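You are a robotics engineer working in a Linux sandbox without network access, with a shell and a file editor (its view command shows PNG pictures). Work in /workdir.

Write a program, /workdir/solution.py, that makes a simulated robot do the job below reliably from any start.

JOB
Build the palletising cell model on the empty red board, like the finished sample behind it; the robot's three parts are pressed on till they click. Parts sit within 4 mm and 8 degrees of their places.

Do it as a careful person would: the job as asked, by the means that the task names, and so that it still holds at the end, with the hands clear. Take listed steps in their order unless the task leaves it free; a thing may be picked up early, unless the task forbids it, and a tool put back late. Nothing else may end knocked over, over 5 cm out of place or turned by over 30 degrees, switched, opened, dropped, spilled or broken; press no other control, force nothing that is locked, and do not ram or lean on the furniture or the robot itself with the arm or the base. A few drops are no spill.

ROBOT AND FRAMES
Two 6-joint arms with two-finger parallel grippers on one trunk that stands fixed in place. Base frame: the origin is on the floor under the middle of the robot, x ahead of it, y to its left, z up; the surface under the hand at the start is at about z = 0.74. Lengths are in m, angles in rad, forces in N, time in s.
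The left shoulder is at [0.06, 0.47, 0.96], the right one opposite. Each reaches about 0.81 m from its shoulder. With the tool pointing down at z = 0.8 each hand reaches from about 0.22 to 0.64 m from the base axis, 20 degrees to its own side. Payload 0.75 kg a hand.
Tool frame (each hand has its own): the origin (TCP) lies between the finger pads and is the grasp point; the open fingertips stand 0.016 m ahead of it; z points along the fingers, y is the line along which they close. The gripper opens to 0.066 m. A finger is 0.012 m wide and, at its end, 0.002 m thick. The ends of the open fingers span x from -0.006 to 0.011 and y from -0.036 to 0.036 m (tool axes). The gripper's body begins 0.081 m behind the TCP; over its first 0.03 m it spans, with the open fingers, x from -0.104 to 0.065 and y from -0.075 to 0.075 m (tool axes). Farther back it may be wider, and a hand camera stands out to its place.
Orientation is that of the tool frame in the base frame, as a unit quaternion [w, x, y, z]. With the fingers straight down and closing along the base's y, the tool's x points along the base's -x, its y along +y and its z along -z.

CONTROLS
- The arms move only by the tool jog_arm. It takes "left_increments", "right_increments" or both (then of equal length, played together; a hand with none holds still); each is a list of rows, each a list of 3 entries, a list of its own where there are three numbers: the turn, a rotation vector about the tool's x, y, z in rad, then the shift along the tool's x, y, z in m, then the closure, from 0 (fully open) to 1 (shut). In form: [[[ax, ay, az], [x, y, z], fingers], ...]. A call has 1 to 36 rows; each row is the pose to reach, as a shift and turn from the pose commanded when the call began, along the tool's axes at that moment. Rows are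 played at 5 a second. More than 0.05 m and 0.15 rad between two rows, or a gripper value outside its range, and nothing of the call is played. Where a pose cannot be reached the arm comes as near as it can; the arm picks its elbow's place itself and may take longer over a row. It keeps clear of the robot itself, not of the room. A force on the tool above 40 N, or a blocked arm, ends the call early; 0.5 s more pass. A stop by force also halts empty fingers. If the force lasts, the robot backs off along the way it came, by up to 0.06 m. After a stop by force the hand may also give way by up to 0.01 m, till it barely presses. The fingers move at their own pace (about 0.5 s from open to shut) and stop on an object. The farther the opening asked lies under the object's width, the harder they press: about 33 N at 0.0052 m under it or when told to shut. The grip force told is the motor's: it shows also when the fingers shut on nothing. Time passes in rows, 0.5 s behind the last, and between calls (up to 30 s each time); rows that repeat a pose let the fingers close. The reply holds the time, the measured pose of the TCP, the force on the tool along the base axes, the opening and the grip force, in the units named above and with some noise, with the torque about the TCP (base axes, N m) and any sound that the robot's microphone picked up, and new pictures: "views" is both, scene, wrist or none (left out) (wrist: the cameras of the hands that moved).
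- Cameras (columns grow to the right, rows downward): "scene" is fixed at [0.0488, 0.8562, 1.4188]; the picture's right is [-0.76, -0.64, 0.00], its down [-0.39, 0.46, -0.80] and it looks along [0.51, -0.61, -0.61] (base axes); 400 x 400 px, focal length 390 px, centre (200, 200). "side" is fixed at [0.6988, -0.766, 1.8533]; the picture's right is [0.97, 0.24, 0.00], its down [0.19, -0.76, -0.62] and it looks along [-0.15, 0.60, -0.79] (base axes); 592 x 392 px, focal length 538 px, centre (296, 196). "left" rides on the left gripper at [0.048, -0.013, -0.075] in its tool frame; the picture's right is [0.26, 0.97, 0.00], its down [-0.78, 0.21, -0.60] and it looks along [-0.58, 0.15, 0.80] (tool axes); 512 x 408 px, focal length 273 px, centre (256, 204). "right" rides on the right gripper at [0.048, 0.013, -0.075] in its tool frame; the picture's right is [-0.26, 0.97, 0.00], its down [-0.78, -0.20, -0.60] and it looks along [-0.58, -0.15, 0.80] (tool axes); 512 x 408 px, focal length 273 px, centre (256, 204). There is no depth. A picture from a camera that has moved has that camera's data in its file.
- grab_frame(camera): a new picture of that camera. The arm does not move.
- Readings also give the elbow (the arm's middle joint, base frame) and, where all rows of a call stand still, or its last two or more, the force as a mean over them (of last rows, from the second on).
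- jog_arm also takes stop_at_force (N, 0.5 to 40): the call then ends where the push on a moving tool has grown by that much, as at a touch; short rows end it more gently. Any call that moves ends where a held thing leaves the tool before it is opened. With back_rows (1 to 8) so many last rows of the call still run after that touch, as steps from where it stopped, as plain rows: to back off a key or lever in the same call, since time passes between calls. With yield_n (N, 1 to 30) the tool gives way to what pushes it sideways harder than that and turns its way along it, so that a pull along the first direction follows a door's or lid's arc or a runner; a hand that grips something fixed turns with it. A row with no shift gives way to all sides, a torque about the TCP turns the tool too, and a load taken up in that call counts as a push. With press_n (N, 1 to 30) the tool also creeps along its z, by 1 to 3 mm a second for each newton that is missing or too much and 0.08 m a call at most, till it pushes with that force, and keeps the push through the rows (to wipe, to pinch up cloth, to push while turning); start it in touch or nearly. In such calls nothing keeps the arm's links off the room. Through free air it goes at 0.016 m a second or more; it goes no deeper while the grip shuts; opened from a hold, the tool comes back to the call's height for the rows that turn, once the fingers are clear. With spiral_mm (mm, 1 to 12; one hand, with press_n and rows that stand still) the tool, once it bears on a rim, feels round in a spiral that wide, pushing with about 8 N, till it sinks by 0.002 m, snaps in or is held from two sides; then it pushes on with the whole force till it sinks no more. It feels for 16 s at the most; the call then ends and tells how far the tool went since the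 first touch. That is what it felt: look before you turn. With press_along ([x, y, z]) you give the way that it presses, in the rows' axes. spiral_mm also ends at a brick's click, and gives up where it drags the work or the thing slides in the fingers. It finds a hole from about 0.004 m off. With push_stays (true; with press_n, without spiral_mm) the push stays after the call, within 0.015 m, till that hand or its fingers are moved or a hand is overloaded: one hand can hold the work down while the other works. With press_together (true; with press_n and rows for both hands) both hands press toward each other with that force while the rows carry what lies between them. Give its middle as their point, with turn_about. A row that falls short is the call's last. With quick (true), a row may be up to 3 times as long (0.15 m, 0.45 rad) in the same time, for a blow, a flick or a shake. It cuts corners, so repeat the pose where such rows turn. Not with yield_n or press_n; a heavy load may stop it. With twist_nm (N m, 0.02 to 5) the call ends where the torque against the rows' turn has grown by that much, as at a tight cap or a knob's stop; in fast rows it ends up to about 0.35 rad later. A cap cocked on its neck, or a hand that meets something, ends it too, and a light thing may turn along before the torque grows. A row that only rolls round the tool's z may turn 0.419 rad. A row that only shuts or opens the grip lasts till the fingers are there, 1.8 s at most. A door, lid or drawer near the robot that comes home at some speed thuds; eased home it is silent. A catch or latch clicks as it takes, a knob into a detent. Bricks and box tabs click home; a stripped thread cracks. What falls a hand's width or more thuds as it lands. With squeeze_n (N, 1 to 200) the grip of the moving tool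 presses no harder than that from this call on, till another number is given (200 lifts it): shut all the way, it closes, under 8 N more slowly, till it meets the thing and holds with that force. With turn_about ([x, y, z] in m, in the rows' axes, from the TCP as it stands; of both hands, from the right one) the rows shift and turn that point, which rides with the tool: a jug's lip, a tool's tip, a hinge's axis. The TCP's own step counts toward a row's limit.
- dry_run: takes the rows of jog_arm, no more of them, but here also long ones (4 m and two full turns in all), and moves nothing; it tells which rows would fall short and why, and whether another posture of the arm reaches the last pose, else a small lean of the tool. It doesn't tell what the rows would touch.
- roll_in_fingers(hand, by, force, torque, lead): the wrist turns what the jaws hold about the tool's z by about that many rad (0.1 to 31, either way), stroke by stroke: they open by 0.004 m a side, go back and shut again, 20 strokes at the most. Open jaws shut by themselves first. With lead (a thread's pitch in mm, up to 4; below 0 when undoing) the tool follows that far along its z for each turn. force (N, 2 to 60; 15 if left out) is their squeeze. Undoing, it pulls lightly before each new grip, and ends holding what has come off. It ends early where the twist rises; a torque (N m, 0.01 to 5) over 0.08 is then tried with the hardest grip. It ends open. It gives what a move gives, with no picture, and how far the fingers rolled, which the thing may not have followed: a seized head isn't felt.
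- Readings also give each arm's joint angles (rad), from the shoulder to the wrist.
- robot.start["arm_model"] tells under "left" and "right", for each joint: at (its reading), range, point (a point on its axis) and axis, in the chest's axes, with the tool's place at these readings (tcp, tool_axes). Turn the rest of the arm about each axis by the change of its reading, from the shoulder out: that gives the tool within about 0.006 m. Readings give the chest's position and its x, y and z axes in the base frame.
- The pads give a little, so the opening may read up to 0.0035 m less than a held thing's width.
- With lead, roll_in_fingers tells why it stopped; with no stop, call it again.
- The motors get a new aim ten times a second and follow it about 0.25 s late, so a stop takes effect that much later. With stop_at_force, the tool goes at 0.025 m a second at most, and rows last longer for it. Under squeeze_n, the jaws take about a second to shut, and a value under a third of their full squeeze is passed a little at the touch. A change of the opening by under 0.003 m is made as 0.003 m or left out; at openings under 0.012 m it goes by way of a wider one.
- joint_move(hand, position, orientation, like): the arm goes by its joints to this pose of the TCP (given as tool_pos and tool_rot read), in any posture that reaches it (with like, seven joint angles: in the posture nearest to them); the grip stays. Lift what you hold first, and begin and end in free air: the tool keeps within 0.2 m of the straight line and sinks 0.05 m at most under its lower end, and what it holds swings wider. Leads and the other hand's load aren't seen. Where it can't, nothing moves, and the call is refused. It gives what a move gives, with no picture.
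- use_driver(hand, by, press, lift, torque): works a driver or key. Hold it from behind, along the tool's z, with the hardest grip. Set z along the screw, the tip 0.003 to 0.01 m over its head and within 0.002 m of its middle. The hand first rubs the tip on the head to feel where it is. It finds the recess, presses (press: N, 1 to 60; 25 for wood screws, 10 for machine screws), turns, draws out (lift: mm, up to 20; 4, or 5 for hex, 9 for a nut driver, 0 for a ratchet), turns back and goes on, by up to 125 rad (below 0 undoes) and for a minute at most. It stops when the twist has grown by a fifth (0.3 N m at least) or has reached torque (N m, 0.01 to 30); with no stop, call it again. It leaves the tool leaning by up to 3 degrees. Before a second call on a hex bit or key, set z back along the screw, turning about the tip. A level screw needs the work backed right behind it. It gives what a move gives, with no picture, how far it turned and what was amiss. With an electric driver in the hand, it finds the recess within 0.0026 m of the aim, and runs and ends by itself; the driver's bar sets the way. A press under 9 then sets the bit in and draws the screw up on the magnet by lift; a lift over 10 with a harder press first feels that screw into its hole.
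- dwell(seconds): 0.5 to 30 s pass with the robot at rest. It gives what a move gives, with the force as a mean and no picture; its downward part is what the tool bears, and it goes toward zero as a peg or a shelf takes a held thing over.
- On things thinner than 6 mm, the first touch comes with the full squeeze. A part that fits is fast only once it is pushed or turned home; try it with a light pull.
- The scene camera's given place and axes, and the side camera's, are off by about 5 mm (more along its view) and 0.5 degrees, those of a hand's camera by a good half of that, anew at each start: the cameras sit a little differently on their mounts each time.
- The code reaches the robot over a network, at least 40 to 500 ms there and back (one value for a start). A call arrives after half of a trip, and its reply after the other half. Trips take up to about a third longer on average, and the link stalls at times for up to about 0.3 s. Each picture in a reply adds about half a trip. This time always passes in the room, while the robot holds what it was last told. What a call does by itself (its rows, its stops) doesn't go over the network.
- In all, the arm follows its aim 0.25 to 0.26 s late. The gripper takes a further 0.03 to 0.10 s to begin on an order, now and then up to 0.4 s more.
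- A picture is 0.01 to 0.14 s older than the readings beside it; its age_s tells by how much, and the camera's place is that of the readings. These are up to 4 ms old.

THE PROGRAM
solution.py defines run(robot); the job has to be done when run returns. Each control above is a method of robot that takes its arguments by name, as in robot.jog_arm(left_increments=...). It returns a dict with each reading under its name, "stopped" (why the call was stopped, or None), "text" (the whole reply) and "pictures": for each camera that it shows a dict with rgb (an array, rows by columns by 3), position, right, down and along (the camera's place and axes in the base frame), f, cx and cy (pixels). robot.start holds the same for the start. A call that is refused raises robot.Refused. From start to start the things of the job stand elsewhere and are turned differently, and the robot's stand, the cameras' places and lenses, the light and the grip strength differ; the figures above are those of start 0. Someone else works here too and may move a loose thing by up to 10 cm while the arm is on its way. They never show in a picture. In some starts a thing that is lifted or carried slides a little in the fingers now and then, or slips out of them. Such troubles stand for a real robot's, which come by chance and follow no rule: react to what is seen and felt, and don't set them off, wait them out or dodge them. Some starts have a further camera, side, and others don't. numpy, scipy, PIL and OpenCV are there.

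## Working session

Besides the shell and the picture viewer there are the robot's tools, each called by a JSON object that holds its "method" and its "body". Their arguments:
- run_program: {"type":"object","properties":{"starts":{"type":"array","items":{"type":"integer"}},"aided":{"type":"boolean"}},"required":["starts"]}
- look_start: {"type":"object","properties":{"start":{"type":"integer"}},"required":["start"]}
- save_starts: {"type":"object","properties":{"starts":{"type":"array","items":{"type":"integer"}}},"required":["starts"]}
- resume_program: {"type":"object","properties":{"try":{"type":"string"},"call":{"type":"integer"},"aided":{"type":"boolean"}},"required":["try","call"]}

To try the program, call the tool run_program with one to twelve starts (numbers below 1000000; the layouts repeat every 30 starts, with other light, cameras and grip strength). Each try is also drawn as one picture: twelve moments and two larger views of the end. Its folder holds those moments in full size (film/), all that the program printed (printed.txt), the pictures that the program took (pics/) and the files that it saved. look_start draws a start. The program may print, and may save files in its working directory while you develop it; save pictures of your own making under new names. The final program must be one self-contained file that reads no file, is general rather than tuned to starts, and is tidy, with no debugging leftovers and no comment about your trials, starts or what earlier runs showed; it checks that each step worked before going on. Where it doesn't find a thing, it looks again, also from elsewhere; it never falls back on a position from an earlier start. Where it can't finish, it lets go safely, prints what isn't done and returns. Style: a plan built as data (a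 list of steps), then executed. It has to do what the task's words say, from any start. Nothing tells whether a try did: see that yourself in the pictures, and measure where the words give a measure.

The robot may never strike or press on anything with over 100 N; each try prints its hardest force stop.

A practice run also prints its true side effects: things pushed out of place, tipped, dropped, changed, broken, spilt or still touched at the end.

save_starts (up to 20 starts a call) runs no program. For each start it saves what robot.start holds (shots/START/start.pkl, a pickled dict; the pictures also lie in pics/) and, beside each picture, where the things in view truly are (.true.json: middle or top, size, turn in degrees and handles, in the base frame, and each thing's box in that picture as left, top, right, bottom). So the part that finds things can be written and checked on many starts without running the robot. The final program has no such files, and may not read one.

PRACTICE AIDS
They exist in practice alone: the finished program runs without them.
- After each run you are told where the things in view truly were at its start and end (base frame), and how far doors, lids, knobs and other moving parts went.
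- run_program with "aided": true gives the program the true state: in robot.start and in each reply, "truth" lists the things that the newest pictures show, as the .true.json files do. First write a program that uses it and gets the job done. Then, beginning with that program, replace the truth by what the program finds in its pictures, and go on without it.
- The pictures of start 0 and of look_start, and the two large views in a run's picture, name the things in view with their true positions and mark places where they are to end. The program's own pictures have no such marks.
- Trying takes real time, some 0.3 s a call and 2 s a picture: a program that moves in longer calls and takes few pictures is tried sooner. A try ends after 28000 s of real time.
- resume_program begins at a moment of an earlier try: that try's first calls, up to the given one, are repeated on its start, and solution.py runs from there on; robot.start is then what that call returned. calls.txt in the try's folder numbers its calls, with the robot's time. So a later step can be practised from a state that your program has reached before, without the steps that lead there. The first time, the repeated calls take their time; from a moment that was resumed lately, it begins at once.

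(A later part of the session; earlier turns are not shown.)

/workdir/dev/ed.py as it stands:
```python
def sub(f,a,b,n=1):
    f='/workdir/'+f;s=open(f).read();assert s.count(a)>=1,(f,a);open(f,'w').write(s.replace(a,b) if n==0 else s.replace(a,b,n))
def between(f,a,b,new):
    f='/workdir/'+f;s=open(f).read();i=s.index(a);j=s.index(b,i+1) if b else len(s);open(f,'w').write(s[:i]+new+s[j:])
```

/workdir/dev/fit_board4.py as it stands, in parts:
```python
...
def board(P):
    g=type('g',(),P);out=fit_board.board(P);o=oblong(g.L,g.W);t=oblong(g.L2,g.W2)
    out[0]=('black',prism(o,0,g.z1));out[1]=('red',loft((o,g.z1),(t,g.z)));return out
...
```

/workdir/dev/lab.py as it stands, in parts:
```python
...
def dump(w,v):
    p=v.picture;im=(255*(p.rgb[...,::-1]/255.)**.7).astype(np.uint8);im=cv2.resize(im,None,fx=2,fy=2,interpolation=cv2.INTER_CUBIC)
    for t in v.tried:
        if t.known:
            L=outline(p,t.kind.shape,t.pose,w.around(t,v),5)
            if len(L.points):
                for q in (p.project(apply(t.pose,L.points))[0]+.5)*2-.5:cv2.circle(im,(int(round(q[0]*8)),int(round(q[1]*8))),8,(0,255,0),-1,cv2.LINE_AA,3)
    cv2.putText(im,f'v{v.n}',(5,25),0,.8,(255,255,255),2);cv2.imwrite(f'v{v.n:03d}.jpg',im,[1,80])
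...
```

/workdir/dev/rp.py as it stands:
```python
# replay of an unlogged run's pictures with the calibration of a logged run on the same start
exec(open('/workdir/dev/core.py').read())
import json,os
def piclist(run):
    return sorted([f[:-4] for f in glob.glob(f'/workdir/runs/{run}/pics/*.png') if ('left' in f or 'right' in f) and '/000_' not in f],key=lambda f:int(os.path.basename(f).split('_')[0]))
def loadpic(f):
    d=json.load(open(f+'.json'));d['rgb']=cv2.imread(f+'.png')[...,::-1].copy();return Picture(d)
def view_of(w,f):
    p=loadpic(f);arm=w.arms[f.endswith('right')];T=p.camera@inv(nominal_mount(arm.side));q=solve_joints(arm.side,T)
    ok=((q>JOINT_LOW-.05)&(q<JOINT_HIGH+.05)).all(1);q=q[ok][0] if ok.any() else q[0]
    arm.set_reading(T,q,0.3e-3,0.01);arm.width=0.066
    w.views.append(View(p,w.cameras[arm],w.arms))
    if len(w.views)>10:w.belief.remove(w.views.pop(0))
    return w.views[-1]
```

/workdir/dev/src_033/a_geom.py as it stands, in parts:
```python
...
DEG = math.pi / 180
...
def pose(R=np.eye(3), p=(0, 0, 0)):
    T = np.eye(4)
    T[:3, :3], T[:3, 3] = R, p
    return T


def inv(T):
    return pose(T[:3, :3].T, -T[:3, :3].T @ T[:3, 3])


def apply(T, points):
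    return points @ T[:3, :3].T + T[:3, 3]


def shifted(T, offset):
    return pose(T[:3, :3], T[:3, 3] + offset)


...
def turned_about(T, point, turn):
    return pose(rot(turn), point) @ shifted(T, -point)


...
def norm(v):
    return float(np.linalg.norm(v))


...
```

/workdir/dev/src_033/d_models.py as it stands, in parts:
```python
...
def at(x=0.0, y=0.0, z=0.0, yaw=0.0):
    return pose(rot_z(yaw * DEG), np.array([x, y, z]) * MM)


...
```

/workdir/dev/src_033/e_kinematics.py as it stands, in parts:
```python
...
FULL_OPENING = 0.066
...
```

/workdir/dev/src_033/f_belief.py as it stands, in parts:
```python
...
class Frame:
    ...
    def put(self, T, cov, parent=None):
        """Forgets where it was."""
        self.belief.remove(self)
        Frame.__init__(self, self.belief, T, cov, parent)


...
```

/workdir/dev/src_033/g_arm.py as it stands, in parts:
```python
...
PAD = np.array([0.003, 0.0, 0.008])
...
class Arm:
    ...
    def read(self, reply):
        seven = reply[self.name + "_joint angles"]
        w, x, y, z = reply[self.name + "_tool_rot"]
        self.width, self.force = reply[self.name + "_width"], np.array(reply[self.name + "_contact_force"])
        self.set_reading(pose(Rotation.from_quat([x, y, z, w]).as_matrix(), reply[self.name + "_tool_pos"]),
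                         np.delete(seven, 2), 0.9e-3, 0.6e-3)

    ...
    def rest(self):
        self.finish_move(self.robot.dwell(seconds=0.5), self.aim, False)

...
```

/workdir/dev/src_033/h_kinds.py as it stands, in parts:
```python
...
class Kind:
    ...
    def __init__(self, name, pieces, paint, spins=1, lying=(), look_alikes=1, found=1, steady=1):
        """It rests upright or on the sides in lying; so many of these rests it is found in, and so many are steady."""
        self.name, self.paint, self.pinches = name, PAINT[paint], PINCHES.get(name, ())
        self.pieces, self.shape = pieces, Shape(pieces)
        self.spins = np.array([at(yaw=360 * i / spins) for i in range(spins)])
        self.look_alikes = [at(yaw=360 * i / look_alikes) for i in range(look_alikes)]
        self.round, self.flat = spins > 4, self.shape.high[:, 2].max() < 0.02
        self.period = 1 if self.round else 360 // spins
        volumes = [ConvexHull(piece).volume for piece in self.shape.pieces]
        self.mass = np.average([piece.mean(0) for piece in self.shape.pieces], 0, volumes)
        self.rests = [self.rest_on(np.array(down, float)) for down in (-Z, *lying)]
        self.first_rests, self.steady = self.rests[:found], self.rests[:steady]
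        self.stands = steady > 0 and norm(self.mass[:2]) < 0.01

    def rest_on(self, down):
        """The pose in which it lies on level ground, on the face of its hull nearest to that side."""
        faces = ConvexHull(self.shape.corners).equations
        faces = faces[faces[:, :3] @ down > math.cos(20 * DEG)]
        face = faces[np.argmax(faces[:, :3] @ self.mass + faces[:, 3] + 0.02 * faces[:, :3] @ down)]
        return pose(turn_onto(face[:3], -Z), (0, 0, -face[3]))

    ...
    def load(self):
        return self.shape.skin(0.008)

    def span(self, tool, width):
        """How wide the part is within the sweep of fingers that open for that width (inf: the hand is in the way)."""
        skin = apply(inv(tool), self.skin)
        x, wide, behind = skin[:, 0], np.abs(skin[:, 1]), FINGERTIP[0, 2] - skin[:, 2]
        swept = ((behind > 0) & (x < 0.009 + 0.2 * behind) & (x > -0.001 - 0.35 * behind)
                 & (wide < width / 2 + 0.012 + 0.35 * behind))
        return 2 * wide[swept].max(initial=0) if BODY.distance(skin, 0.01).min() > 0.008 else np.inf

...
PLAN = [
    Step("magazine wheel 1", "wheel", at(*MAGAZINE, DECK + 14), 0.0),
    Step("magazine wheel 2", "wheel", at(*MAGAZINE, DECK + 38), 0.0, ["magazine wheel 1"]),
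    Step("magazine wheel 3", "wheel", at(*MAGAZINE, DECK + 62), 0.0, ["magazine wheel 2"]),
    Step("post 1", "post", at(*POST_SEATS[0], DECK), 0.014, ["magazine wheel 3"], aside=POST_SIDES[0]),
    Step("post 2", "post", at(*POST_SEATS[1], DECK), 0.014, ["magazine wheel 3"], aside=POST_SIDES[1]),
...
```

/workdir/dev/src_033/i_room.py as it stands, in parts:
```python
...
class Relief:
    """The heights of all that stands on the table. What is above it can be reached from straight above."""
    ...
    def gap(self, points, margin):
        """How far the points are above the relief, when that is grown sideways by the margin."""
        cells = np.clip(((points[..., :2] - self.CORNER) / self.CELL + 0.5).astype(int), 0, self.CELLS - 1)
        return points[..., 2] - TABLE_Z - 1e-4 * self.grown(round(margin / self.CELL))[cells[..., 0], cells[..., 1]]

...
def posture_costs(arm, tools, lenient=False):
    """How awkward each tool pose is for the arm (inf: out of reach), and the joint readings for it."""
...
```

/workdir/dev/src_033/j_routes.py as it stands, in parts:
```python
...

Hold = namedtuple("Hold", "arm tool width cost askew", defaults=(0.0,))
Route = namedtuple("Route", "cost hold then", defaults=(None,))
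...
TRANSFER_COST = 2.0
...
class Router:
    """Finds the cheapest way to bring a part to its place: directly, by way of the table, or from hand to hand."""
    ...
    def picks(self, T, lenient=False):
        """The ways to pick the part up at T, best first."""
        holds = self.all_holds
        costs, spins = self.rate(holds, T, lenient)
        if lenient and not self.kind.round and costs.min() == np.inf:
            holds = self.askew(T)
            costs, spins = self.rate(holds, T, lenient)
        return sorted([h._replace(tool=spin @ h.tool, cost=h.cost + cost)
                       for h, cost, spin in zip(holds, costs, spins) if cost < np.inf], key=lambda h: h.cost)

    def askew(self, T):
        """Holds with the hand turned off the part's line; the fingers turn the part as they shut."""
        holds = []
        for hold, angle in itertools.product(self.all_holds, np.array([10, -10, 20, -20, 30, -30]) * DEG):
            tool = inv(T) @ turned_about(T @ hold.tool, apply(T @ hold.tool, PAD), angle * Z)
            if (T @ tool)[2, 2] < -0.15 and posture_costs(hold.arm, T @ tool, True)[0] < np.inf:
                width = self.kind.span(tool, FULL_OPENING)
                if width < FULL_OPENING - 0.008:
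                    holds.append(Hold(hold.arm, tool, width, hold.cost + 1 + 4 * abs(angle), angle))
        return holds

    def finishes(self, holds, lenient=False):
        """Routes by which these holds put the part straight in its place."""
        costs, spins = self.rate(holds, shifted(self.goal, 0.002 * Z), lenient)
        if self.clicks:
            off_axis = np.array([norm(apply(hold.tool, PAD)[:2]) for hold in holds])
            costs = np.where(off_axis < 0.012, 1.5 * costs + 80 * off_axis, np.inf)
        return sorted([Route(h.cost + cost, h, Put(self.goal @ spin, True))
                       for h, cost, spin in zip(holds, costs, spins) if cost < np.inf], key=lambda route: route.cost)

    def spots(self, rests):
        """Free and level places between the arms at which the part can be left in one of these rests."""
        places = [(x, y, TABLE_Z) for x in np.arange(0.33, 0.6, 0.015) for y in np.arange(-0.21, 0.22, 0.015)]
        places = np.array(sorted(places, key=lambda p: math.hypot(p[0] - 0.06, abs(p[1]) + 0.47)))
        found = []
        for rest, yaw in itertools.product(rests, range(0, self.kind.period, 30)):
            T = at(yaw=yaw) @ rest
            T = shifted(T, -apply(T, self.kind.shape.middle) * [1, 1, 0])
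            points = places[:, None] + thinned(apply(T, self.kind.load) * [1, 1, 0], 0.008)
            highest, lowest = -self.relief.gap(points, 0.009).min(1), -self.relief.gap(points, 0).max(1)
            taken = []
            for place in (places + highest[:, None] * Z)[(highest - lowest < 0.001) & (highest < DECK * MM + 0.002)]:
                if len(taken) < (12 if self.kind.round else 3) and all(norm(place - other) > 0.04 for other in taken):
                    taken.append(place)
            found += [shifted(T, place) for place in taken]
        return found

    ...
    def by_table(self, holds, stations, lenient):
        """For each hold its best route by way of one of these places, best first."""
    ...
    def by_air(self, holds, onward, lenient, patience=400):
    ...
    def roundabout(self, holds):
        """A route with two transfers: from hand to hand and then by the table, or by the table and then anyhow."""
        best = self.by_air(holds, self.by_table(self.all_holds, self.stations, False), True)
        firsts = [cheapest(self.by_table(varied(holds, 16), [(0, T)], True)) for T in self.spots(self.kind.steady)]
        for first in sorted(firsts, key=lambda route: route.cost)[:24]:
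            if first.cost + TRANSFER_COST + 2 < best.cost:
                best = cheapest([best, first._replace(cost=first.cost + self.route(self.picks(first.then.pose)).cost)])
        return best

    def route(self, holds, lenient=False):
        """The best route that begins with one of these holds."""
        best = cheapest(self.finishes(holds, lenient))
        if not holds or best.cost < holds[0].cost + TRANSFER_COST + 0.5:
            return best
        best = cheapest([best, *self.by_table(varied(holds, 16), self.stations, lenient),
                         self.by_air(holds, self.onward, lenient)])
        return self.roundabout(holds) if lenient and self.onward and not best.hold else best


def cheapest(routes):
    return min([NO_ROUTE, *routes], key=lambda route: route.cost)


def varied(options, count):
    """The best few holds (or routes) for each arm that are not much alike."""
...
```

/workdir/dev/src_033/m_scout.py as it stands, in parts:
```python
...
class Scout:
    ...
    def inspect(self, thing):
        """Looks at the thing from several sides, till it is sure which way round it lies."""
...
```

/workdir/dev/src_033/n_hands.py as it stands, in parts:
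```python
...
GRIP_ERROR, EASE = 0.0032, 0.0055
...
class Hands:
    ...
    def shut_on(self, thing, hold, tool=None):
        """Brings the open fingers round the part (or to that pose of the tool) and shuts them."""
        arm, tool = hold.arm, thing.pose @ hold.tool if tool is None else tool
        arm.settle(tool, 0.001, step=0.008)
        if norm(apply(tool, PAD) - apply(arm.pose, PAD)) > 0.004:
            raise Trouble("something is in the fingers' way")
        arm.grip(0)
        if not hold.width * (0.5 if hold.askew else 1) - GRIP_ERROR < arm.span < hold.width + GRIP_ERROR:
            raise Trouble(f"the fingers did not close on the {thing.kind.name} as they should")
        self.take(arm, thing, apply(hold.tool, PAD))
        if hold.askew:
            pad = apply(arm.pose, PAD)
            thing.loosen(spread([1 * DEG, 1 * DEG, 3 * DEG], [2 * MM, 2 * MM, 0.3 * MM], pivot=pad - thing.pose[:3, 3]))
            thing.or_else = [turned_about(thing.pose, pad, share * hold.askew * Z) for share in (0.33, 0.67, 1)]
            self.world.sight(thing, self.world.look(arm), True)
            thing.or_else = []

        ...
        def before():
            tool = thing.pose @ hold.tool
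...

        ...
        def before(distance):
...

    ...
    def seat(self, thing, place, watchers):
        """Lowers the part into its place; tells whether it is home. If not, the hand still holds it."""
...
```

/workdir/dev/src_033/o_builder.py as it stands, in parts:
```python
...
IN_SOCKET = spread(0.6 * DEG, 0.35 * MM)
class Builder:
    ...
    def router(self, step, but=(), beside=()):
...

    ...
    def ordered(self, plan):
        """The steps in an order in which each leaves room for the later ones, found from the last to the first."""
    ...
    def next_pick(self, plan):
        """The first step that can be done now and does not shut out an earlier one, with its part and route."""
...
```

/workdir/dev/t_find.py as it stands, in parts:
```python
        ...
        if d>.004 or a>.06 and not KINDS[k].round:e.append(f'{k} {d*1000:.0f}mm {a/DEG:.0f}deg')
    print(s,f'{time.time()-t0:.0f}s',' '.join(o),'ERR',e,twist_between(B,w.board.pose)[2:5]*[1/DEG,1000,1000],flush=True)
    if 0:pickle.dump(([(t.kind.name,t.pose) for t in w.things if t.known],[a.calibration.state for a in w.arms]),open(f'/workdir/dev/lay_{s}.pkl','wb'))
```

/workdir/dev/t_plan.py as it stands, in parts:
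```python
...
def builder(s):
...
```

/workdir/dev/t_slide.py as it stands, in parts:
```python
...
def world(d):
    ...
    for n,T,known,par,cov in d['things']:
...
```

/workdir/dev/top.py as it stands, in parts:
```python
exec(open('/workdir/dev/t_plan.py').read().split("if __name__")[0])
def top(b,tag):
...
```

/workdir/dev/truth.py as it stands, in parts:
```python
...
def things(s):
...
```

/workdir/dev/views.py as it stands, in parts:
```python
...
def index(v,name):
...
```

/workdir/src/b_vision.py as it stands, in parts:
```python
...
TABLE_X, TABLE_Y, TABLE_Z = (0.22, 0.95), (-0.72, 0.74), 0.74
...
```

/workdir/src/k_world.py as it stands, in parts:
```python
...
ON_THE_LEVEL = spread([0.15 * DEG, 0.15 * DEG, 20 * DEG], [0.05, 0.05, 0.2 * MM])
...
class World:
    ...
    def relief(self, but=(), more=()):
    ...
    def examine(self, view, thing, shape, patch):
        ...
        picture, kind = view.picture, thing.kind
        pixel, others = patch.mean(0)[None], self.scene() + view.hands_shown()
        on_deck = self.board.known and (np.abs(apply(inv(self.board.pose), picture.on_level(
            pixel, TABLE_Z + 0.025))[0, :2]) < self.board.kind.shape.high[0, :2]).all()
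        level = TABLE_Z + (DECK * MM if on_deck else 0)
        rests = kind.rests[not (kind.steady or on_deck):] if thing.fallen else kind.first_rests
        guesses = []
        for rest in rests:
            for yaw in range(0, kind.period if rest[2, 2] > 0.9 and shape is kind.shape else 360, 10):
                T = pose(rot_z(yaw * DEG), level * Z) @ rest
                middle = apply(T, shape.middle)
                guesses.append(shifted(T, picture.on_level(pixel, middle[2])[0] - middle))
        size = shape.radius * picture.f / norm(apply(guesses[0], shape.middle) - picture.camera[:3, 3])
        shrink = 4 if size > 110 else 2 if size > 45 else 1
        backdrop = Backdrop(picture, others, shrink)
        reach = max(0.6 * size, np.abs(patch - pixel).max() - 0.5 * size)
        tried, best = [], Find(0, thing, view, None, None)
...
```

View /workdir/view/a.png

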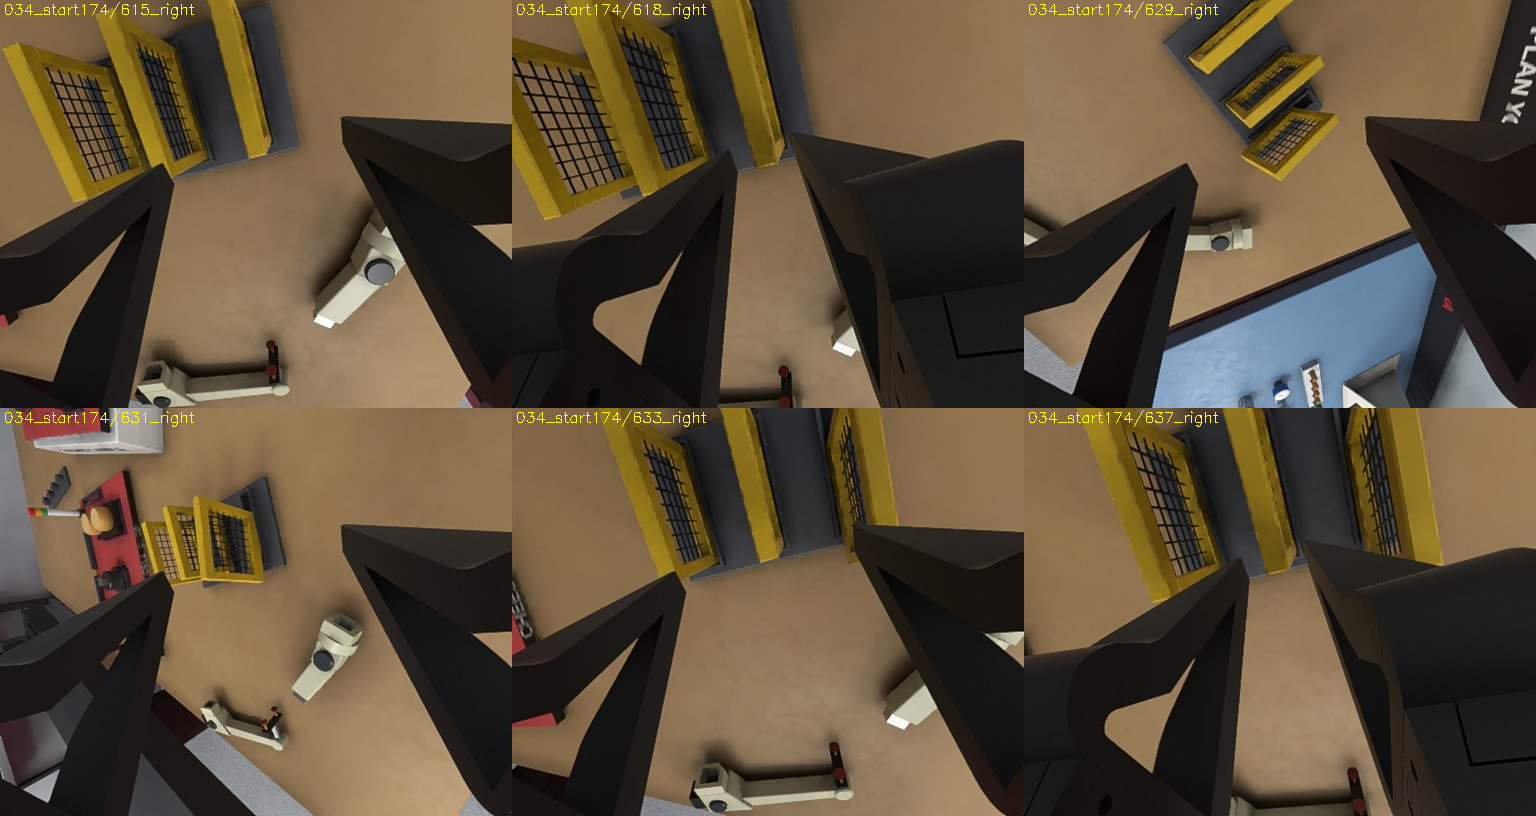

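```bash
cd /workdir && for r in runs/03[1235]_start*; do grep -n -A12 "! .*nothing between" $r/log.txt | grep -E "nothing between|search|next_pick \(" | awk -v r=$(basename $r) '{print r, $0}' | cut -c1-170; done | head -70; grep -c . runs/035_start174/log.txt
```

```text
031_start143 260:[314 738s c90 w631] ! pick Trouble('there is nothing between the fingers')
031_start143 267-[321 749s c91 w636]   search pallet True [0.86] pallet@[ 474.6 -190.5  746.8] 73
031_start143 269-[321 749s c91 w636] < next_pick ('pallet', 'pallet@[ 474.6 -190.5  746.8]', np.float64(1.2), 'Put')
031_start143 653:[817 1929s c195 w1544] ! put Trouble('there is nothing between the fingers')
031_start143 656-[819 1934s c195 w1546] < next_pick ('upper arm', 'upper arm@[481.6  86.8 859.6]', np.float64(0.8), 'Put')
031_start143 662-[826 1957s c198 w1560]   search upper arm True [0.39, 0.08] upper arm@[461.5   9.  773.6] 170
031_start143 970:[1151 2715s c251 w2214] ! hand_over Trouble('there is nothing between the fingers')
031_start143 976-[1157 2725s c252 w2221]   search wheel False [0.31]  218
031_start143 979-[1162 2736s c252 w2229]   search wheel False [0.11]  219
031_start143 981-[1164 2739s c253 w2231]   search wheel False [0.02]  220
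033_start172 677:[808 1908s c163 w1582] ! hand_over Trouble('there is nothing between the fingers')
033_start172 682-[813 1915s c164 w1586]   search forearm False []  166
033_start172 685-[815 1923s c165 w1593]   search forearm False [0, 0]  167
033_start172 688-[817 1929s c168 w1599]   search forearm False [0.18, 0.1, 0.11]  168
035_start174 419:[515 1250s c109 w930] ! pick Trouble('there is nothing between the fingers')
035_start174 425-[522 1260s c110 w936]   search cabinet True [0.86] cabinet@[475.6 572.6 783.4] 107
035_start174 427-[522 1260s c110 w936] < next_pick ('cabinet', 'cabinet@[475.6 572.6 783.4]', np.float64(0.1), 'Put')
035_start174 506:[614 1487s c128 w1089] ! pick Trouble('there is nothing between the fingers')
035_start174 513-[621 1497s c129 w1096]   search fence False [0.13]  126
035_start174 516-[623 1505s c130 w1101]   search fence True [0.49, 0.22] fence@[ 535.4 -238.2  752.9] 127
035_start174 518-[623 1505s c132 w1102] < next_pick ('fence 2', 'fence@[ 542.1 -234.6  788.6]', np.float64(5.6), 'Pass')
035_start174 667:[774 1875s c162 w1390] ! hand_over Trouble('there is nothing between the fingers')
035_start174 674-[782 1890s c164 w1400]   search upper arm True [0.73] upper arm@[ 471.1 -354.5  752.3] 159
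035_start174 676-[782 1890s c164 w1400] < next_pick ('upper arm', 'upper arm@[ 471.1 -354.5  752.3]', np.float64(4.6), 'Pass')
804
```

```bash
cd /workdir && cat dev/t_plan.py; cat dev/lg.sh; ls dev/lay_* | head -40 | tr '\n' ' '; ls runs | tr '\n' ' '; df -h /workdir | tail -1
```

```text
exec(open('/workdir/dev/core.py').read())
def builder(s):
    L,cal=pickle.load(open(f'/workdir/dev/lay_{s}.pkl','rb'))
    class Fake:start=pickle.load(open('/workdir/shots/0/start.pkl','rb'))
    b=Builder(Fake);w=b.world;L=list(L)
    for a,c in zip(w.arms,cal):a.calibration.state=c.copy()
    for t in w.things:
        i=next((i for i,(n,T) in enumerate(L) if n==t.kind.name),None)
        if i is not None:t.put(L.pop(i)[1],ON_THE_LEVEL);t.lost=False
    return b
def desc(T,h):
    t=T@h.tool;return f"{h.arm.name[0]}{math.degrees(math.acos(min(1,-t[2,2]))):.0f}{'v' if t[2,0]<-.1 else ''}"
def short(n):return ''.join(x[:2] for x in n.split())
if __name__=='__main__':
  for s in map(int,sys.argv[1:]):
    b=builder(s);w=b.world;t0=time.time();plan=b.ordered(PLAN);t1=time.time();out=[]
    while (c:=b.next_pick(plan)):
        st,t,r=c;how='P' if isinstance(r.then,Pass) else '' if r.then.final else 'T'
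        out.append(f'{short(st.name)}'+(f':{how}{r.cost:.1f}' if how or r.cost>3 else ''));t.put(b.seat(st),IN_SOCKET,w.board);b.placed[st.name]=t
    for st in plan:
        if st.name not in b.placed:
            ro=b.router(st);out.append(f'!!{st.name}(picks {[len(b.router(st,[t]).picks(t.pose,True)) for t in b.stock(st) if t.known]} fin {len(ro.finishes(ro.all_holds))})')
    print(s,' '.join(out),f'{t1-t0:.0f}+{time.time()-t1:.0f}s',flush=True)
#!/bin/sh
# lg.sh run [pattern] : condensed log
grep -v "'stops so far[^']*'\]" /workdir/runs/$1/log.txt | cut -c1-${W:-175} | grep -E "${2:-next_pick \(|lower|misfit|push|TEXT|REFUSED|! |False|Error|END|hand_over|hunt|inspect|relocate}"
dev/lay_120.pkl dev/lay_123.pkl dev/lay_125.pkl dev/lay_126.pkl dev/lay_131.pkl dev/lay_134.pkl dev/lay_136.pkl dev/lay_139.pkl dev/lay_141.pkl dev/lay_143.pkl dev/lay_149.pkl dev/lay_30.pkl dev/lay_32.pkl dev/lay_33.pkl dev/lay_35.pkl dev/lay_36.pkl dev/lay_41.pkl dev/lay_44.pkl dev/lay_46.pkl dev/lay_52.pkl dev/lay_54.pkl dev/lay_59.pkl dev/lay_61.pkl dev/lay_64.pkl dev/lay_67.pkl dev/lay_68.pkl dev/lay_69.pkl dev/lay_70.pkl dev/lay_72.pkl dev/lay_73.pkl dev/lay_75.pkl dev/lay_77.pkl dev/lay_78.pkl dev/lay_79.pkl dev/lay_80.pkl dev/lay_81.pkl dev/lay_83.pkl dev/lay_85.pkl dev/lay_86.pkl dev/lay_87.pkl 003_start0 004_start28 005_start0 006_start0 007_start0 008_start0 009_start0 010_start0 011_start1 011_start12 011_start20 011_start4 012_start1 013_start1 014_start2 015_start2 016_start1 016_start12 017_start2 018_start30 018_start32 018_start33 018_start35 018_start36 018_start41 018_start43 018_start44 018_start46 018_start52 018_start54 018_start59 019_start41 019_start46 020_start41 020_start46 020_start54 021_start41 021_start46 021_start54 022_start44 022_start59 023_start61 023_start64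 023_start67 023_start68 023_start69 023_start70 023_start72 023_start73 023_start75 023_start77 023_start78 024_start79 024_start80 024_start81 024_start83 024_start85 024_start86 024_start87 024_start88 025_start61 025_start96 026_start103 026_start110 026_start112 026_start115 026_start116 026_start118 026_start90 026_start92 026_start94 026_start97 026_start98 027_start98 028_start98 029_start116 030_start116 031_start120 031_start123 031_start125 031_start126 031_start131 031_start134 031_start136 031_start139 031_start141 031_start143 031_start149 032_start147 032_start150 032_start151 032_start156 032_start159 032_start160 032_start162 032_start164 032_start165 032_start167 032_start173 033_start152 033_start153 033_start154 033_start155 033_start157 033_start158 033_start161 033_start163 033_start168 033_start170 033_start172 034_start166 034_start169 034_start171 034_start174 034_start175 034_start176 034_start177 034_start178 034_start179 034_start183 034_start194 035_start166 035_start169 035_start174 /dev/vda        252G   12G   70G  15% /
```

```bash
cd /workdir && for r in runs/03[235]_start*; do n=${r##*start}; cp $r/lay.pkl dev/lay_$n.pkl; done; python - <<'EOF'
import glob,re
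d={}
for f in glob.glob('/workdir/dev/lay_*.pkl'):
    n=int(re.findall(r'\d+',f)[0]);d[n%30]=max(d.get(n%30,0),n)
print(sorted(d.items()),[k for k in range(30) if k not in d]);print(' '.join(str(d[k]) for k in sorted(d)))
EOF
cat > dev/t_fall.py <<'EOF'
# routes for parts that have fallen near their pick place, their seat or between
exec(open('/workdir/dev/t_plan.py').read().split("if __name__")[0])
def drop(b,t,where,rng):
    k=t.kind;R=b.world.relief([t])
    for _ in range(40):
        i=rng.integers(len(k.rests));T=at(yaw=rng.uniform(0,360))@k.rests[i]
        if i==0 and not k.steady and rng.random()<.8:continue
        p=where+np.r_[rng.normal(size=2)*0.03,0];T=shifted(T,np.r_[(p-apply(T,k.shape.middle))[:2],TABLE_Z])
        h=-R.gap(apply(T,k.skin),0).min()
        top=-R.gap(apply(T,k.skin)*[1,1,0]+TABLE_Z*Z,0);under=-R.gap(apply(T,k.shape.middle)[None]*[1,1,0]+TABLE_Z*Z,0.006)[0]
        if h<0.031 and h-under<0.0105:return shifted(T,max(h,0)*Z),i
    return None,None
if __name__=='__main__':
  for s in map(int,sys.argv[1:]):
    b=builder(s);w=b.world;plan=b.ordered(PLAN);rng=np.random.default_rng(s);n=0;t0=time.time()
    while (c:=b.next_pick(plan)):
        st,t,r=c;P=t.pose.copy();a,g=t.middle,b.seat(st)[:3,3]
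        for tag,where in (('pick',a),('mid',(a+g)/2),('goal',g)):
            T,i=drop(b,t,where,rng)
            if T is None:continue
            ro=b.router(st,[t]);n+=1
            if not ro.route(ro.picks(T)).hold:
                picks=ro.picks(T,True)
                if not ro.route(picks,True).hold:
                    print(s,'FAIL',st.name,tag,'rest',i,(apply(T,t.kind.shape.middle)*1000).round(),'picks',len(picks),flush=True)
                    pickle.dump((s,st.name,w.things.index(t),T,[(x.pose,x.known) for x in w.things]),open(f'/workdir/dev/falls/{s}_{n}.pkl','wb'))
        t.put(b.seat(st),IN_SOCKET,w.board);b.placed[st.name]=t
    print(s,'tested',n,f'{time.time()-t0:.0f}s',flush=True)
EOF
mkdir -p dev/falls; export OMP_NUM_THREADS=1 OPENBLAS_NUM_THREADS=1
(timeout 560 python dev/t_fall.py 150 151 152 153 154 155 156 > /tmp/f1.txt 2>&1 &) ; timeout 560 python dev/t_fall.py 157 158 159 160 161 162 163 > /tmp/f2.txt 2>&1; sleep 5; cat /tmp/f1.txt /tmp/f2.txt
```

```text
[(0, 150), (1, 151), (2, 152), (3, 153), (4, 154), (5, 155), (6, 156), (7, 157), (8, 158), (9, 159), (10, 160), (11, 161), (12, 162), (13, 163), (14, 164), (15, 165), (16, 166), (17, 167), (18, 168), (19, 169), (20, 170), (21, 141), (22, 172), (23, 173), (24, 174), (25, 85), (26, 86), (27, 147), (28, 88), (29, 149)] []
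150 151 152 153 154 155 156 157 158 159 160 161 162 163 164 165 166 167 168 169 170 141 172 173 174 85 86 147 88 149
150 FAIL post 3 mid rest 1 [584. 360. 771.] picks 39
150 FAIL post 1 mid rest 1 [533. 440. 745.] picks 25
150 FAIL pallet wheel 1 pick rest 1 [641. 313. 761.] picks 41
150 FAIL fence 1 mid rest 1 [610.  41. 771.] picks 3
150 FAIL fence 1 goal rest 1 [585. 188. 770.] picks 22
150 FAIL fence 2 mid rest 0 [679. -16. 798.] picks 0
150 FAIL pallet wheel 2 mid rest 1 [673. 342. 761.] picks 0
150 tested 51 23s
151 FAIL post 2 mid rest 1 [469. 266. 745.] picks 0
151 FAIL pallet wheel 2 pick rest 1 [734. 338. 761.] picks 36
151 tested 51 20s
152 FAIL magazine wheel 3 goal rest 1 [504. 116. 780.] picks 34
152 FAIL post 1 goal rest 1 [475.  79. 761.] picks 0
152 FAIL fence 2 pick rest 1 [ 647. -177.  762.] picks 7
152 FAIL beacon mid rest 1 [519. 102. 763.] picks 0
152 FAIL fence 3 goal rest 1 [ 535. -140.  771.] picks 35
152 tested 51 17s
153 FAIL post 1 pick rest 1 [573. 328. 745.] picks 0
153 FAIL base goal rest 2 [511.  79. 777.] picks 0
153 FAIL beacon mid rest 1 [563.  58. 763.] picks 0
153 FAIL beacon goal rest 1 [ 641. -127.  777.] picks 0
153 FAIL fence 1 goal rest 1 [621.  52. 770.] picks 0
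153 FAIL fence 3 pick rest 1 [ 617. -380.  763.] picks 12
153 FAIL fence 2 mid rest 1 [ 624. -202.  753.] picks 7
153 FAIL fence 2 goal rest 1 [601. -28. 770.] picks 0
153 tested 51 19s
154 FAIL post 2 pick rest 1 [649. 327. 745.] picks 0
154 FAIL pallet wheel 2 pick rest 1 [661. 355. 761.] picks 59
154 FAIL beacon mid rest 1 [609. 226. 747.] picks 19
154 tested 51 24s
155 FAIL fence 1 pick rest 0 [ 647. -308.  789.] picks 14
155 FAIL post 1 mid rest 1 [583. 230. 745.] picks 3
155 FAIL pallet wheel 1 mid rest 1 [631. 154. 777.] picks 26
155 FAIL pallet wheel 2 pick rest 1 [666. 200. 761.] picks 9
155 FAIL forearm goal rest 1 [527.   9. 782.] picks 0
155 tested 51 21s
156 FAIL post 3 pick rest 1 [588. 258. 753.] picks 0
156 FAIL pallet wheel 2 pick rest 1 [742. 316. 761.] picks 24
156 FAIL beacon goal rest 1 [ 619. -114.  747.] picks 0
156 FAIL fence 2 pick rest 1 [ 664. -279.  763.] picks 19
156 FAIL fence 2 goal rest 1 [ 590. -149.  770.] picks 1
156 FAIL upper arm goal rest 3 [482.  24. 776.] picks 0
156 FAIL cabinet pick rest 1 [654. -88. 765.] picks 0
156 FAIL cabinet mid rest 3 [658.  67. 756.] picks 0
156 tested 51 20s
157 FAIL post 1 mid rest 1 [515. 198. 745.] picks 0
157 FAIL pallet pick rest 1 [ 304. -376.  768.] picks 74
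157 FAIL beacon goal rest 1 [ 590. -132.  763.] picks 4
157 FAIL cabinet pick rest 4 [635. 187. 756.] picks 0
157 FAIL fence 2 goal rest 1 [ 580. -116.  770.] picks 4
157 FAIL upper arm mid rest 2 [ 526. -250.  757.] picks 0
157 tested 51 26s
158 FAIL post 1 pick rest 1 [588. 419. 753.] picks 0
158 tested 51 19s
159 FAIL post 3 mid rest 1 [517. 371. 745.] picks 15
159 FAIL post 1 pick rest 1 [636. 486. 753.] picks 80
159 FAIL fence 1 goal rest 1 [561. 199. 771.] picks 29
159 FAIL fence 2 goal rest 1 [545. 124. 771.] picks 15
159 tested 51 22s
160 FAIL post 1 mid rest 1 [532. 330. 753.] picks 4
160 FAIL post 1 goal rest 1 [460. 189. 761.] picks 2
160 FAIL post 2 mid rest 1 [476. 326. 745.] picks 2
160 FAIL fence 2 goal rest 1 [581.  37. 774.] picks 4
160 tested 51 21s
161 FAIL post 2 goal rest 1 [633. 147. 745.] picks 0
161 FAIL forearm pick rest 0 [ 609. -389.  766.] picks 47
161 FAIL forearm goal rest 3 [483. 149. 779.] picks 4
161 tested 51 17s
162 FAIL forearm goal rest 1 [444. -27. 774.] picks 0
162 tested 51 26s
163 FAIL post 2 mid rest 1 [593. 180. 745.] picks 0
163 FAIL post 1 pick rest 1 [581. 218. 753.] picks 0
163 FAIL cabinet pick rest 4 [702. 252. 756.] picks 0
163 FAIL cabinet mid rest 2 [641.  38. 765.] picks 0
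163 FAIL forearm goal rest 1 [490.  -2. 773.] picks 0
163 tested 50 20s
```

```bash
cd /workdir && cp -r src dev/src_034
cat dev/ed.py; python - <<'EOF'
exec(open('/workdir/dev/ed.py').read())
import inspect;print(inspect.signature(sub))
EOF
cat > dev/t_falls.py <<'EOF'
# re-test the saved falls
exec(open('/workdir/dev/t_plan.py').read().split("if __name__")[0])
def case(f):
    s,name,i,T,P=pickle.load(open(f,'rb'));b=builder(s);w=b.world
    for x,(U,k) in zip(w.things,P):x.put(U,ON_THE_LEVEL);x.lost=not k
    t=w.things[i];t.put(T,ON_THE_LEVEL);return b,next(x for x in PLAN if x.name==name),t
if __name__=='__main__':
  F=sorted(glob.glob('/workdir/dev/falls/*.pkl'));F=[f for f in F if f.split('/')[-1][:-4] in sys.argv[1:]] or F[int(sys.argv[1])::2];bad=0
  for f in F:
    b,st,t=case(f);t0=time.time();ro=b.router(st,[t]);picks=ro.picks(t.pose,True);r=ro.route(picks,True)
    if not r.hold:
        free=Router(b.world.arms,t.kind,Relief([(b.world.board.kind.shape,b.world.board.pose)][:0]),b.seat(st),st.clicks);bad+=1
        print(f.split('/')[-1],st.name,(t.middle*1000).round(),'down',(-t.pose[2,:3]).round(1),'picks',len(picks),'free picks',len(free.picks(t.pose,True)),f'{time.time()-t0:.0f}s',flush=True)
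    elif time.time()-t0>8:print('slow',f,time.time()-t0)
  print('bad',bad,'of',len(F))
EOF
```

```text
def sub(f,a,b,n=1):
    f='/workdir/'+f;s=open(f).read();assert s.count(a)>=1,(f,a);open(f,'w').write(s.replace(a,b) if n==0 else s.replace(a,b,n))
def between(f,a,b,new):
    f='/workdir/'+f;s=open(f).read();i=s.index(a);j=s.index(b,i+1) if b else len(s);open(f,'w').write(s[:i]+new+s[j:])
(f, a, b, n=1)
```

```bash
cd /workdir && python - <<'EOF'
exec(open('/workdir/dev/ed.py').read())
sub('src/j_routes.py','''        if lenient and not self.kind.round and costs.min() == np.inf:''','''        if lenient and costs.min() == np.inf:''')
between('src/j_routes.py','    def askew(self, T):','    def finishes(','''    def askew(self, T):
        """Holds with the hand turned off the part's line; the fingers turn the part as they shut."""
        holds, angles = [], np.array([10, -10, 20, -20, 30, -30, 40, -40, 50, -50]) * DEG
        for hold, spin in itertools.product(self.all_holds, self.kind.spins if self.kind.round else [np.eye(4)]):
            square = T @ spin @ hold.tool
            if square[2, 2] < -0.15 and abs(square[2, 1]) < (0.135 if self.kind.round else 0.42):
                tools = np.array([turned_about(square, apply(square, PAD), angle * Z) for angle in angles])
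                for i in np.flatnonzero(np.isfinite(posture_costs(hold.arm, tools, True)[0])):
                    width = self.kind.span(inv(T) @ tools[i], FULL_OPENING)
                    if width < FULL_OPENING - 0.008:
                        holds.append(Hold(hold.arm, inv(T) @ tools[i], width, hold.cost + 1 + 4 * abs(angles[i]),
                                          angles[i] * square[2, :3]))
        return holds

''')
sub('src/j_routes.py','"arm tool width cost askew", defaults=(0.0,))','"arm tool width cost askew", defaults=(None,))')
sub('src/j_routes.py','''        for rest, yaw in itertools.product(rests, range(0, self.kind.period, 30)):
            T = at(yaw=yaw) @ rest
            T = shifted''','''        for T in (at(yaw=yaw) @ rest for rest in rests for yaw in range(0, self.kind.period(rest), 30)):
            T = shifted''')
sub('src/j_routes.py','''                if len(taken) < (12 if self.kind.round else 3) and all(norm(place - other) > 0.04 for other in taken):''','''                if len(taken) < most and all(norm(place - other) > 0.04 for other in taken):''')
sub('src/j_routes.py','''            taken = []
''','''            taken, most = [], 12 if self.kind.period(T) < 30 else 3
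''')
between('src/j_routes.py','        firsts = [cheapest(self.by_table(varied(holds, 16)','    def route(','''        for rests in (self.kind.steady, self.kind.lying):
            firsts = [cheapest(self.by_table(varied(holds, 16), [(0, T)], True)) for T in self.spots(rests)]
            for first in sorted(firsts, key=lambda route: route.cost)[:24]:
                if first.cost + TRANSFER_COST + 2 < best.cost:
                    later = self.route(self.picks(first.then.pose))
                    best = cheapest([best, first._replace(cost=first.cost + later.cost)])
            if best.hold:
                break
        return best

''')
sub('src/h_kinds.py','''        self.period = 1 if self.round else 360 // spins
''','')
sub('src/h_kinds.py','''        self.first_rests, self.steady = self.rests[:found], self.rests[:steady]
''','''        self.first_rests, self.steady, self.lying = self.rests[:found], self.rests[:steady], self.rests[max(steady, 1):]
''')
sub('src/h_kinds.py','''    def rest_on(self, down):''','''    def period(self, rest):
        """The turn (degrees) after which it lies as before."""
        return 360 if abs(rest[2, 2]) < 0.9 else 1 if self.round else 360 // len(self.spins)

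    def rest_on(self, down):''')
sub('src/k_world.py','range(0, kind.period if rest[2, 2] > 0.9 and shape is kind.shape else 360, 10)','range(0, kind.period(rest) if shape is kind.shape else 360, 10)')
sub('src/n_hands.py','''        if not hold.width * (0.5 if hold.askew else 1) - GRIP_ERROR''','''        if not hold.width * (1 if hold.askew is None else 0.3) - GRIP_ERROR''')
sub('src/n_hands.py','''        if hold.askew:
            pad = apply(arm.pose, PAD)''','''        if hold.askew is not None:
            pad, turn = apply(arm.pose, PAD), arm.pose[:3, :3] @ hold.askew''')
sub('src/n_hands.py','share * hold.askew * Z)','share * turn)')
EOF
export OMP_NUM_THREADS=1 OPENBLAS_NUM_THREADS=1
(timeout 560 python dev/t_falls.py 0 > /tmp/f1.txt 2>&1 &) ; timeout 560 python dev/t_falls.py 1 > /tmp/f2.txt 2>&1; sleep 15; cat /tmp/f1.txt /tmp/f2.txt
```

```text
150_11.pkl post 3 [584. 360. 771.] down [ 1.  -0.2 -0. ] picks 39 free picks 145 1s
153_32.pkl beacon [563.  58. 763.] down [ 1.  -0.2 -0. ] picks 0 free picks 57 0s
153_39.pkl fence 1 [621.  52. 770.] down [-0.  1. -0.] picks 0 free picks 4 0s
155_4.pkl fence 1 [ 647. -308.  789.] down [-0. -0. -1.] picks 14 free picks 160 0s
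156_36.pkl beacon [ 619. -114.  747.] down [ 1.  -0.2 -0. ] picks 0 free picks 17 0s
156_49.pkl cabinet [654. -88. 765.] down [ 1. -0. -0.] picks 0 free picks 62 1s
157_42.pkl fence 2 [ 580. -116.  770.] down [-0.  1. -0.] picks 4 free picks 32 0s
159_16.pkl post 1 [636. 486. 753.] down [ 1.  -0.2 -0. ] picks 80 free picks 115 0s
160_15.pkl post 1 [460. 189. 761.] down [ 1.  -0.2 -0. ] picks 2 free picks 185 1s
161_49.pkl forearm [ 609. -389.  766.] down [-0. -0. -1.] picks 47 free picks 49 1s
162_51.pkl forearm [444. -27. 774.] down [-0.  1.  0.] picks 0 free picks 27 0s
163_35.pkl cabinet [641.  38. 765.] down [-1. -0. -0.] picks 0 free picks 18 0s
bad 12 of 31
150_14.pkl post 1 [533. 440. 745.] down [ 1.  -0.2 -0. ] picks 25 free picks 60 1s
150_38.pkl fence 2 [679. -16. 798.] down [-0. -0. -1.] picks 0 free picks 2 0s
152_15.pkl post 1 [475.  79. 761.] down [ 1.  -0.2 -0. ] picks 9 free picks 127 2s
152_35.pkl beacon [519. 102. 763.] down [ 1.  -0.2 -0. ] picks 0 free picks 85 0s
153_30.pkl base [511.  79. 777.] down [-1.  -0.   0.2] picks 0 free picks 16 0s
153_33.pkl beacon [ 641. -127.  777.] down [ 1.  -0.2 -0. ] picks 59 free picks 128 1s
153_48.pkl fence 2 [601. -28. 770.] down [-0.  1. -0.] picks 0 free picks 16 0s
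155_17.pkl post 1 [583. 230. 745.] down [ 1.  -0.2 -0. ] picks 3 free picks 39 1s
155_51.pkl forearm [527.   9. 782.] down [-0.  1.  0.] picks 0 free picks 8 0s
156_50.pkl cabinet [658.  67. 756.] down [-0.  1. -0.] picks 0 free picks 0 0s
157_34.pkl cabinet [635. 187. 756.] down [-0. -1. -0.] picks 0 free picks 0 0s
157_47.pkl upper arm [ 526. -250.  757.] down [-0.  -1.   0.1] picks 0 free picks 56 0s
159_11.pkl post 3 [517. 371. 745.] down [ 1.  -0.2 -0. ] picks 15 free picks 60 1s
160_14.pkl post 1 [532. 330. 753.] down [ 1.  -0.2 -0. ] picks 4 free picks 172 1s
160_17.pkl post 2 [476. 326. 745.] down [ 1.  -0.2 -0. ] picks 2 free picks 53 1s
161_18.pkl post 2 [633. 147. 745.] down [ 1.  -0.2 -0. ] picks 0 free picks 6 0s
161_51.pkl forearm [483. 149. 779.] down [-0. -0.  1.] picks 4 free picks 44 1s
163_11.pkl post 2 [593. 180. 745.] down [ 1.  -0.2 -0. ] picks 0 free picks 35 0s
163_34.pkl cabinet [702. 252. 756.] down [-0. -1. -0.] picks 0 free picks 0 0s
163_50.pkl forearm [490.  -2. 773.] down [-0.  1.  0.] picks 0 free picks 20 0s
bad 20 of 31
```

```bash
cd /workdir && cat > /tmp/a.py <<'EOF'
exec(open('/workdir/dev/t_falls.py').read().split("if __name__=='__main__':\n  F")[0])
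for n in sys.argv[1:]:
    b,st,t=case(f'/workdir/dev/falls/{n}.pkl');ro=b.router(st,[t]);picks=ro.picks(t.pose,True);S=ro.spots(t.kind.lying)
    print(n,st.name,'onward',len(ro.onward),'stations',len(ro.stations),'spots',len(S),'pads',sorted({tuple((apply(h.tool,PAD)*1000).round()) for h in picks})[:6])
    print('  onward pads',sorted({(r.hold.arm.name,round(apply(r.hold.tool,PAD)[2]*1000)) for r in ro.onward}))
    firsts=sorted([cheapest(ro.by_table(varied(picks,16),[(0,T)],True)) for T in S],key=lambda r:r.cost)
    print('  firsts',sum(f.hold is not None for f in firsts))
    for f in firsts[:24:3]:
        if f.hold:
            T=f.then.pose;p,q=ro.picks(T),ro.picks(T,True);print('   ',(T[:3,3]*1000).round(),T[:3,2].round(1),len(p),len(q),round(ro.route(p).cost,1),round(ro.by_air(q,ro.onward,True).cost,1) if q else None)
EOF
python /tmp/a.py 159_16 150_11 153_33 155_4 161_49 157_42
```

```text
159_16 post 1 onward 25 stations 0 spots 36 pads [(np.float64(-6.0), np.float64(0.0), np.float64(27.0)), (np.float64(-6.0), np.float64(2.0), np.float64(20.0)), (np.float64(-6.0), np.float64(2.0), np.float64(21.0)), (np.float64(-6.0), np.float64(2.0), np.float64(23.0)), (np.float64(-6.0), np.float64(2.0), np.float64(50.0)), (np.float64(-6.0), np.float64(2.0), np.float64(51.0))]
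  onward pads [('left', 31), ('left', 32), ('left', 61), ('left', 62), ('left', 87), ('left', 88), ('left', 89), ('left', 95)]
  firsts 0
150_11 post 3 onward 36 stations 0 spots 36 pads [(np.float64(-6.0), np.float64(0.0), np.float64(78.0)), (np.float64(-6.0), np.float64(0.0), np.float64(80.0)), (np.float64(-6.0), np.float64(2.0), np.float64(53.0)), (np.float64(-5.0), np.float64(0.0), np.float64(81.0)), (np.float64(-5.0), np.float64(1.0), np.float64(24.0)), (np.float64(-5.0), np.float64(1.0), np.float64(26.0))]
  onward pads [('left', 32), ('left', 58), ('left', 59), ('left', 60), ('left', 61), ('left', 62), ('left', 84), ('left', 85), ('left', 86), ('left', 87), ('left', 88), ('left', 89), ('left', 95)]
  firsts 26
    [320.  71. 745.] [0.2 1.  0. ] 0 42 inf 5.5
    [344. 122. 745.] [ 0.3 -0.9  0. ] 0 25 inf 6.9
    [363. 143. 745.] [-0.7 -0.8  0. ] 0 50 inf 6.1
    [368. 102. 745.] [-0.8  0.7  0. ] 0 22 inf inf
    [283.  74. 745.] [0.9 0.3 0. ] 0 62 inf 5.8
    [376.  28. 745.] [-0.3  0.9  0. ] 0 28 inf 6.1
    [379.  65. 745.] [-1.   0.2  0. ] 0 50 inf 6.7
    [365. -79. 745.] [0.2 1.  0. ] 0 60 inf 5.3
153_33 beacon onward 54 stations 0 spots 36 pads [(np.float64(-5.0), np.float64(-0.0), np.float64(51.0)), (np.float64(-5.0), np.float64(1.0), np.float64(48.0)), (np.float64(-5.0), np.float64(1.0), np.float64(49.0)), (np.float64(-4.0), np.float64(-0.0), np.float64(87.0)), (np.float64(-4.0), np.float64(1.0), np.float64(47.0)), (np.float64(-4.0), np.float64(1.0), np.float64(77.0))]
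  onward pads [('right', 32), ('right', 46), ('right', 47), ('right', 48), ('right', 49), ('right', 50), ('right', 51), ('right', 78), ('right', 83), ('right', 84), ('right', 85), ('right', 86), ('right', 87), ('right', 90)]
  firsts 0
155_4 fence 1 onward 5 stations 0 spots 36 pads [(np.float64(-18.0), np.float64(0.0), np.float64(75.0)), (np.float64(0.0), np.float64(0.0), np.float64(75.0)), (np.float64(18.0), np.float64(-0.0), np.float64(75.0))]
  onward pads [('left', 49), ('left', 52), ('left', 53), ('left', 65), ('left', 67)]
  firsts 0
161_49 forearm onward 5 stations 0 spots 36 pads [(np.float64(0.0), np.float64(0.0), np.float64(30.0)), (np.float64(48.0), np.float64(0.0), np.float64(40.0)), (np.float64(70.0), np.float64(0.0), np.float64(40.0)), (np.float64(95.0), np.float64(0.0), np.float64(40.0))]
  onward pads [('left', 30)]
  firsts 0
157_42 fence 2 onward 46 stations 0 spots 36 pads [(np.float64(-36.0), np.float64(-10.0), np.float64(55.0)), (np.float64(-36.0), np.float64(-10.0), np.float64(56.0)), (np.float64(-36.0), np.float64(-9.0), np.float64(39.0))]
  onward pads [('right', 49), ('right', 52), ('right', 53), ('right', 55), ('right', 65), ('right', 67), ('right', 75)]
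  firsts 0
```

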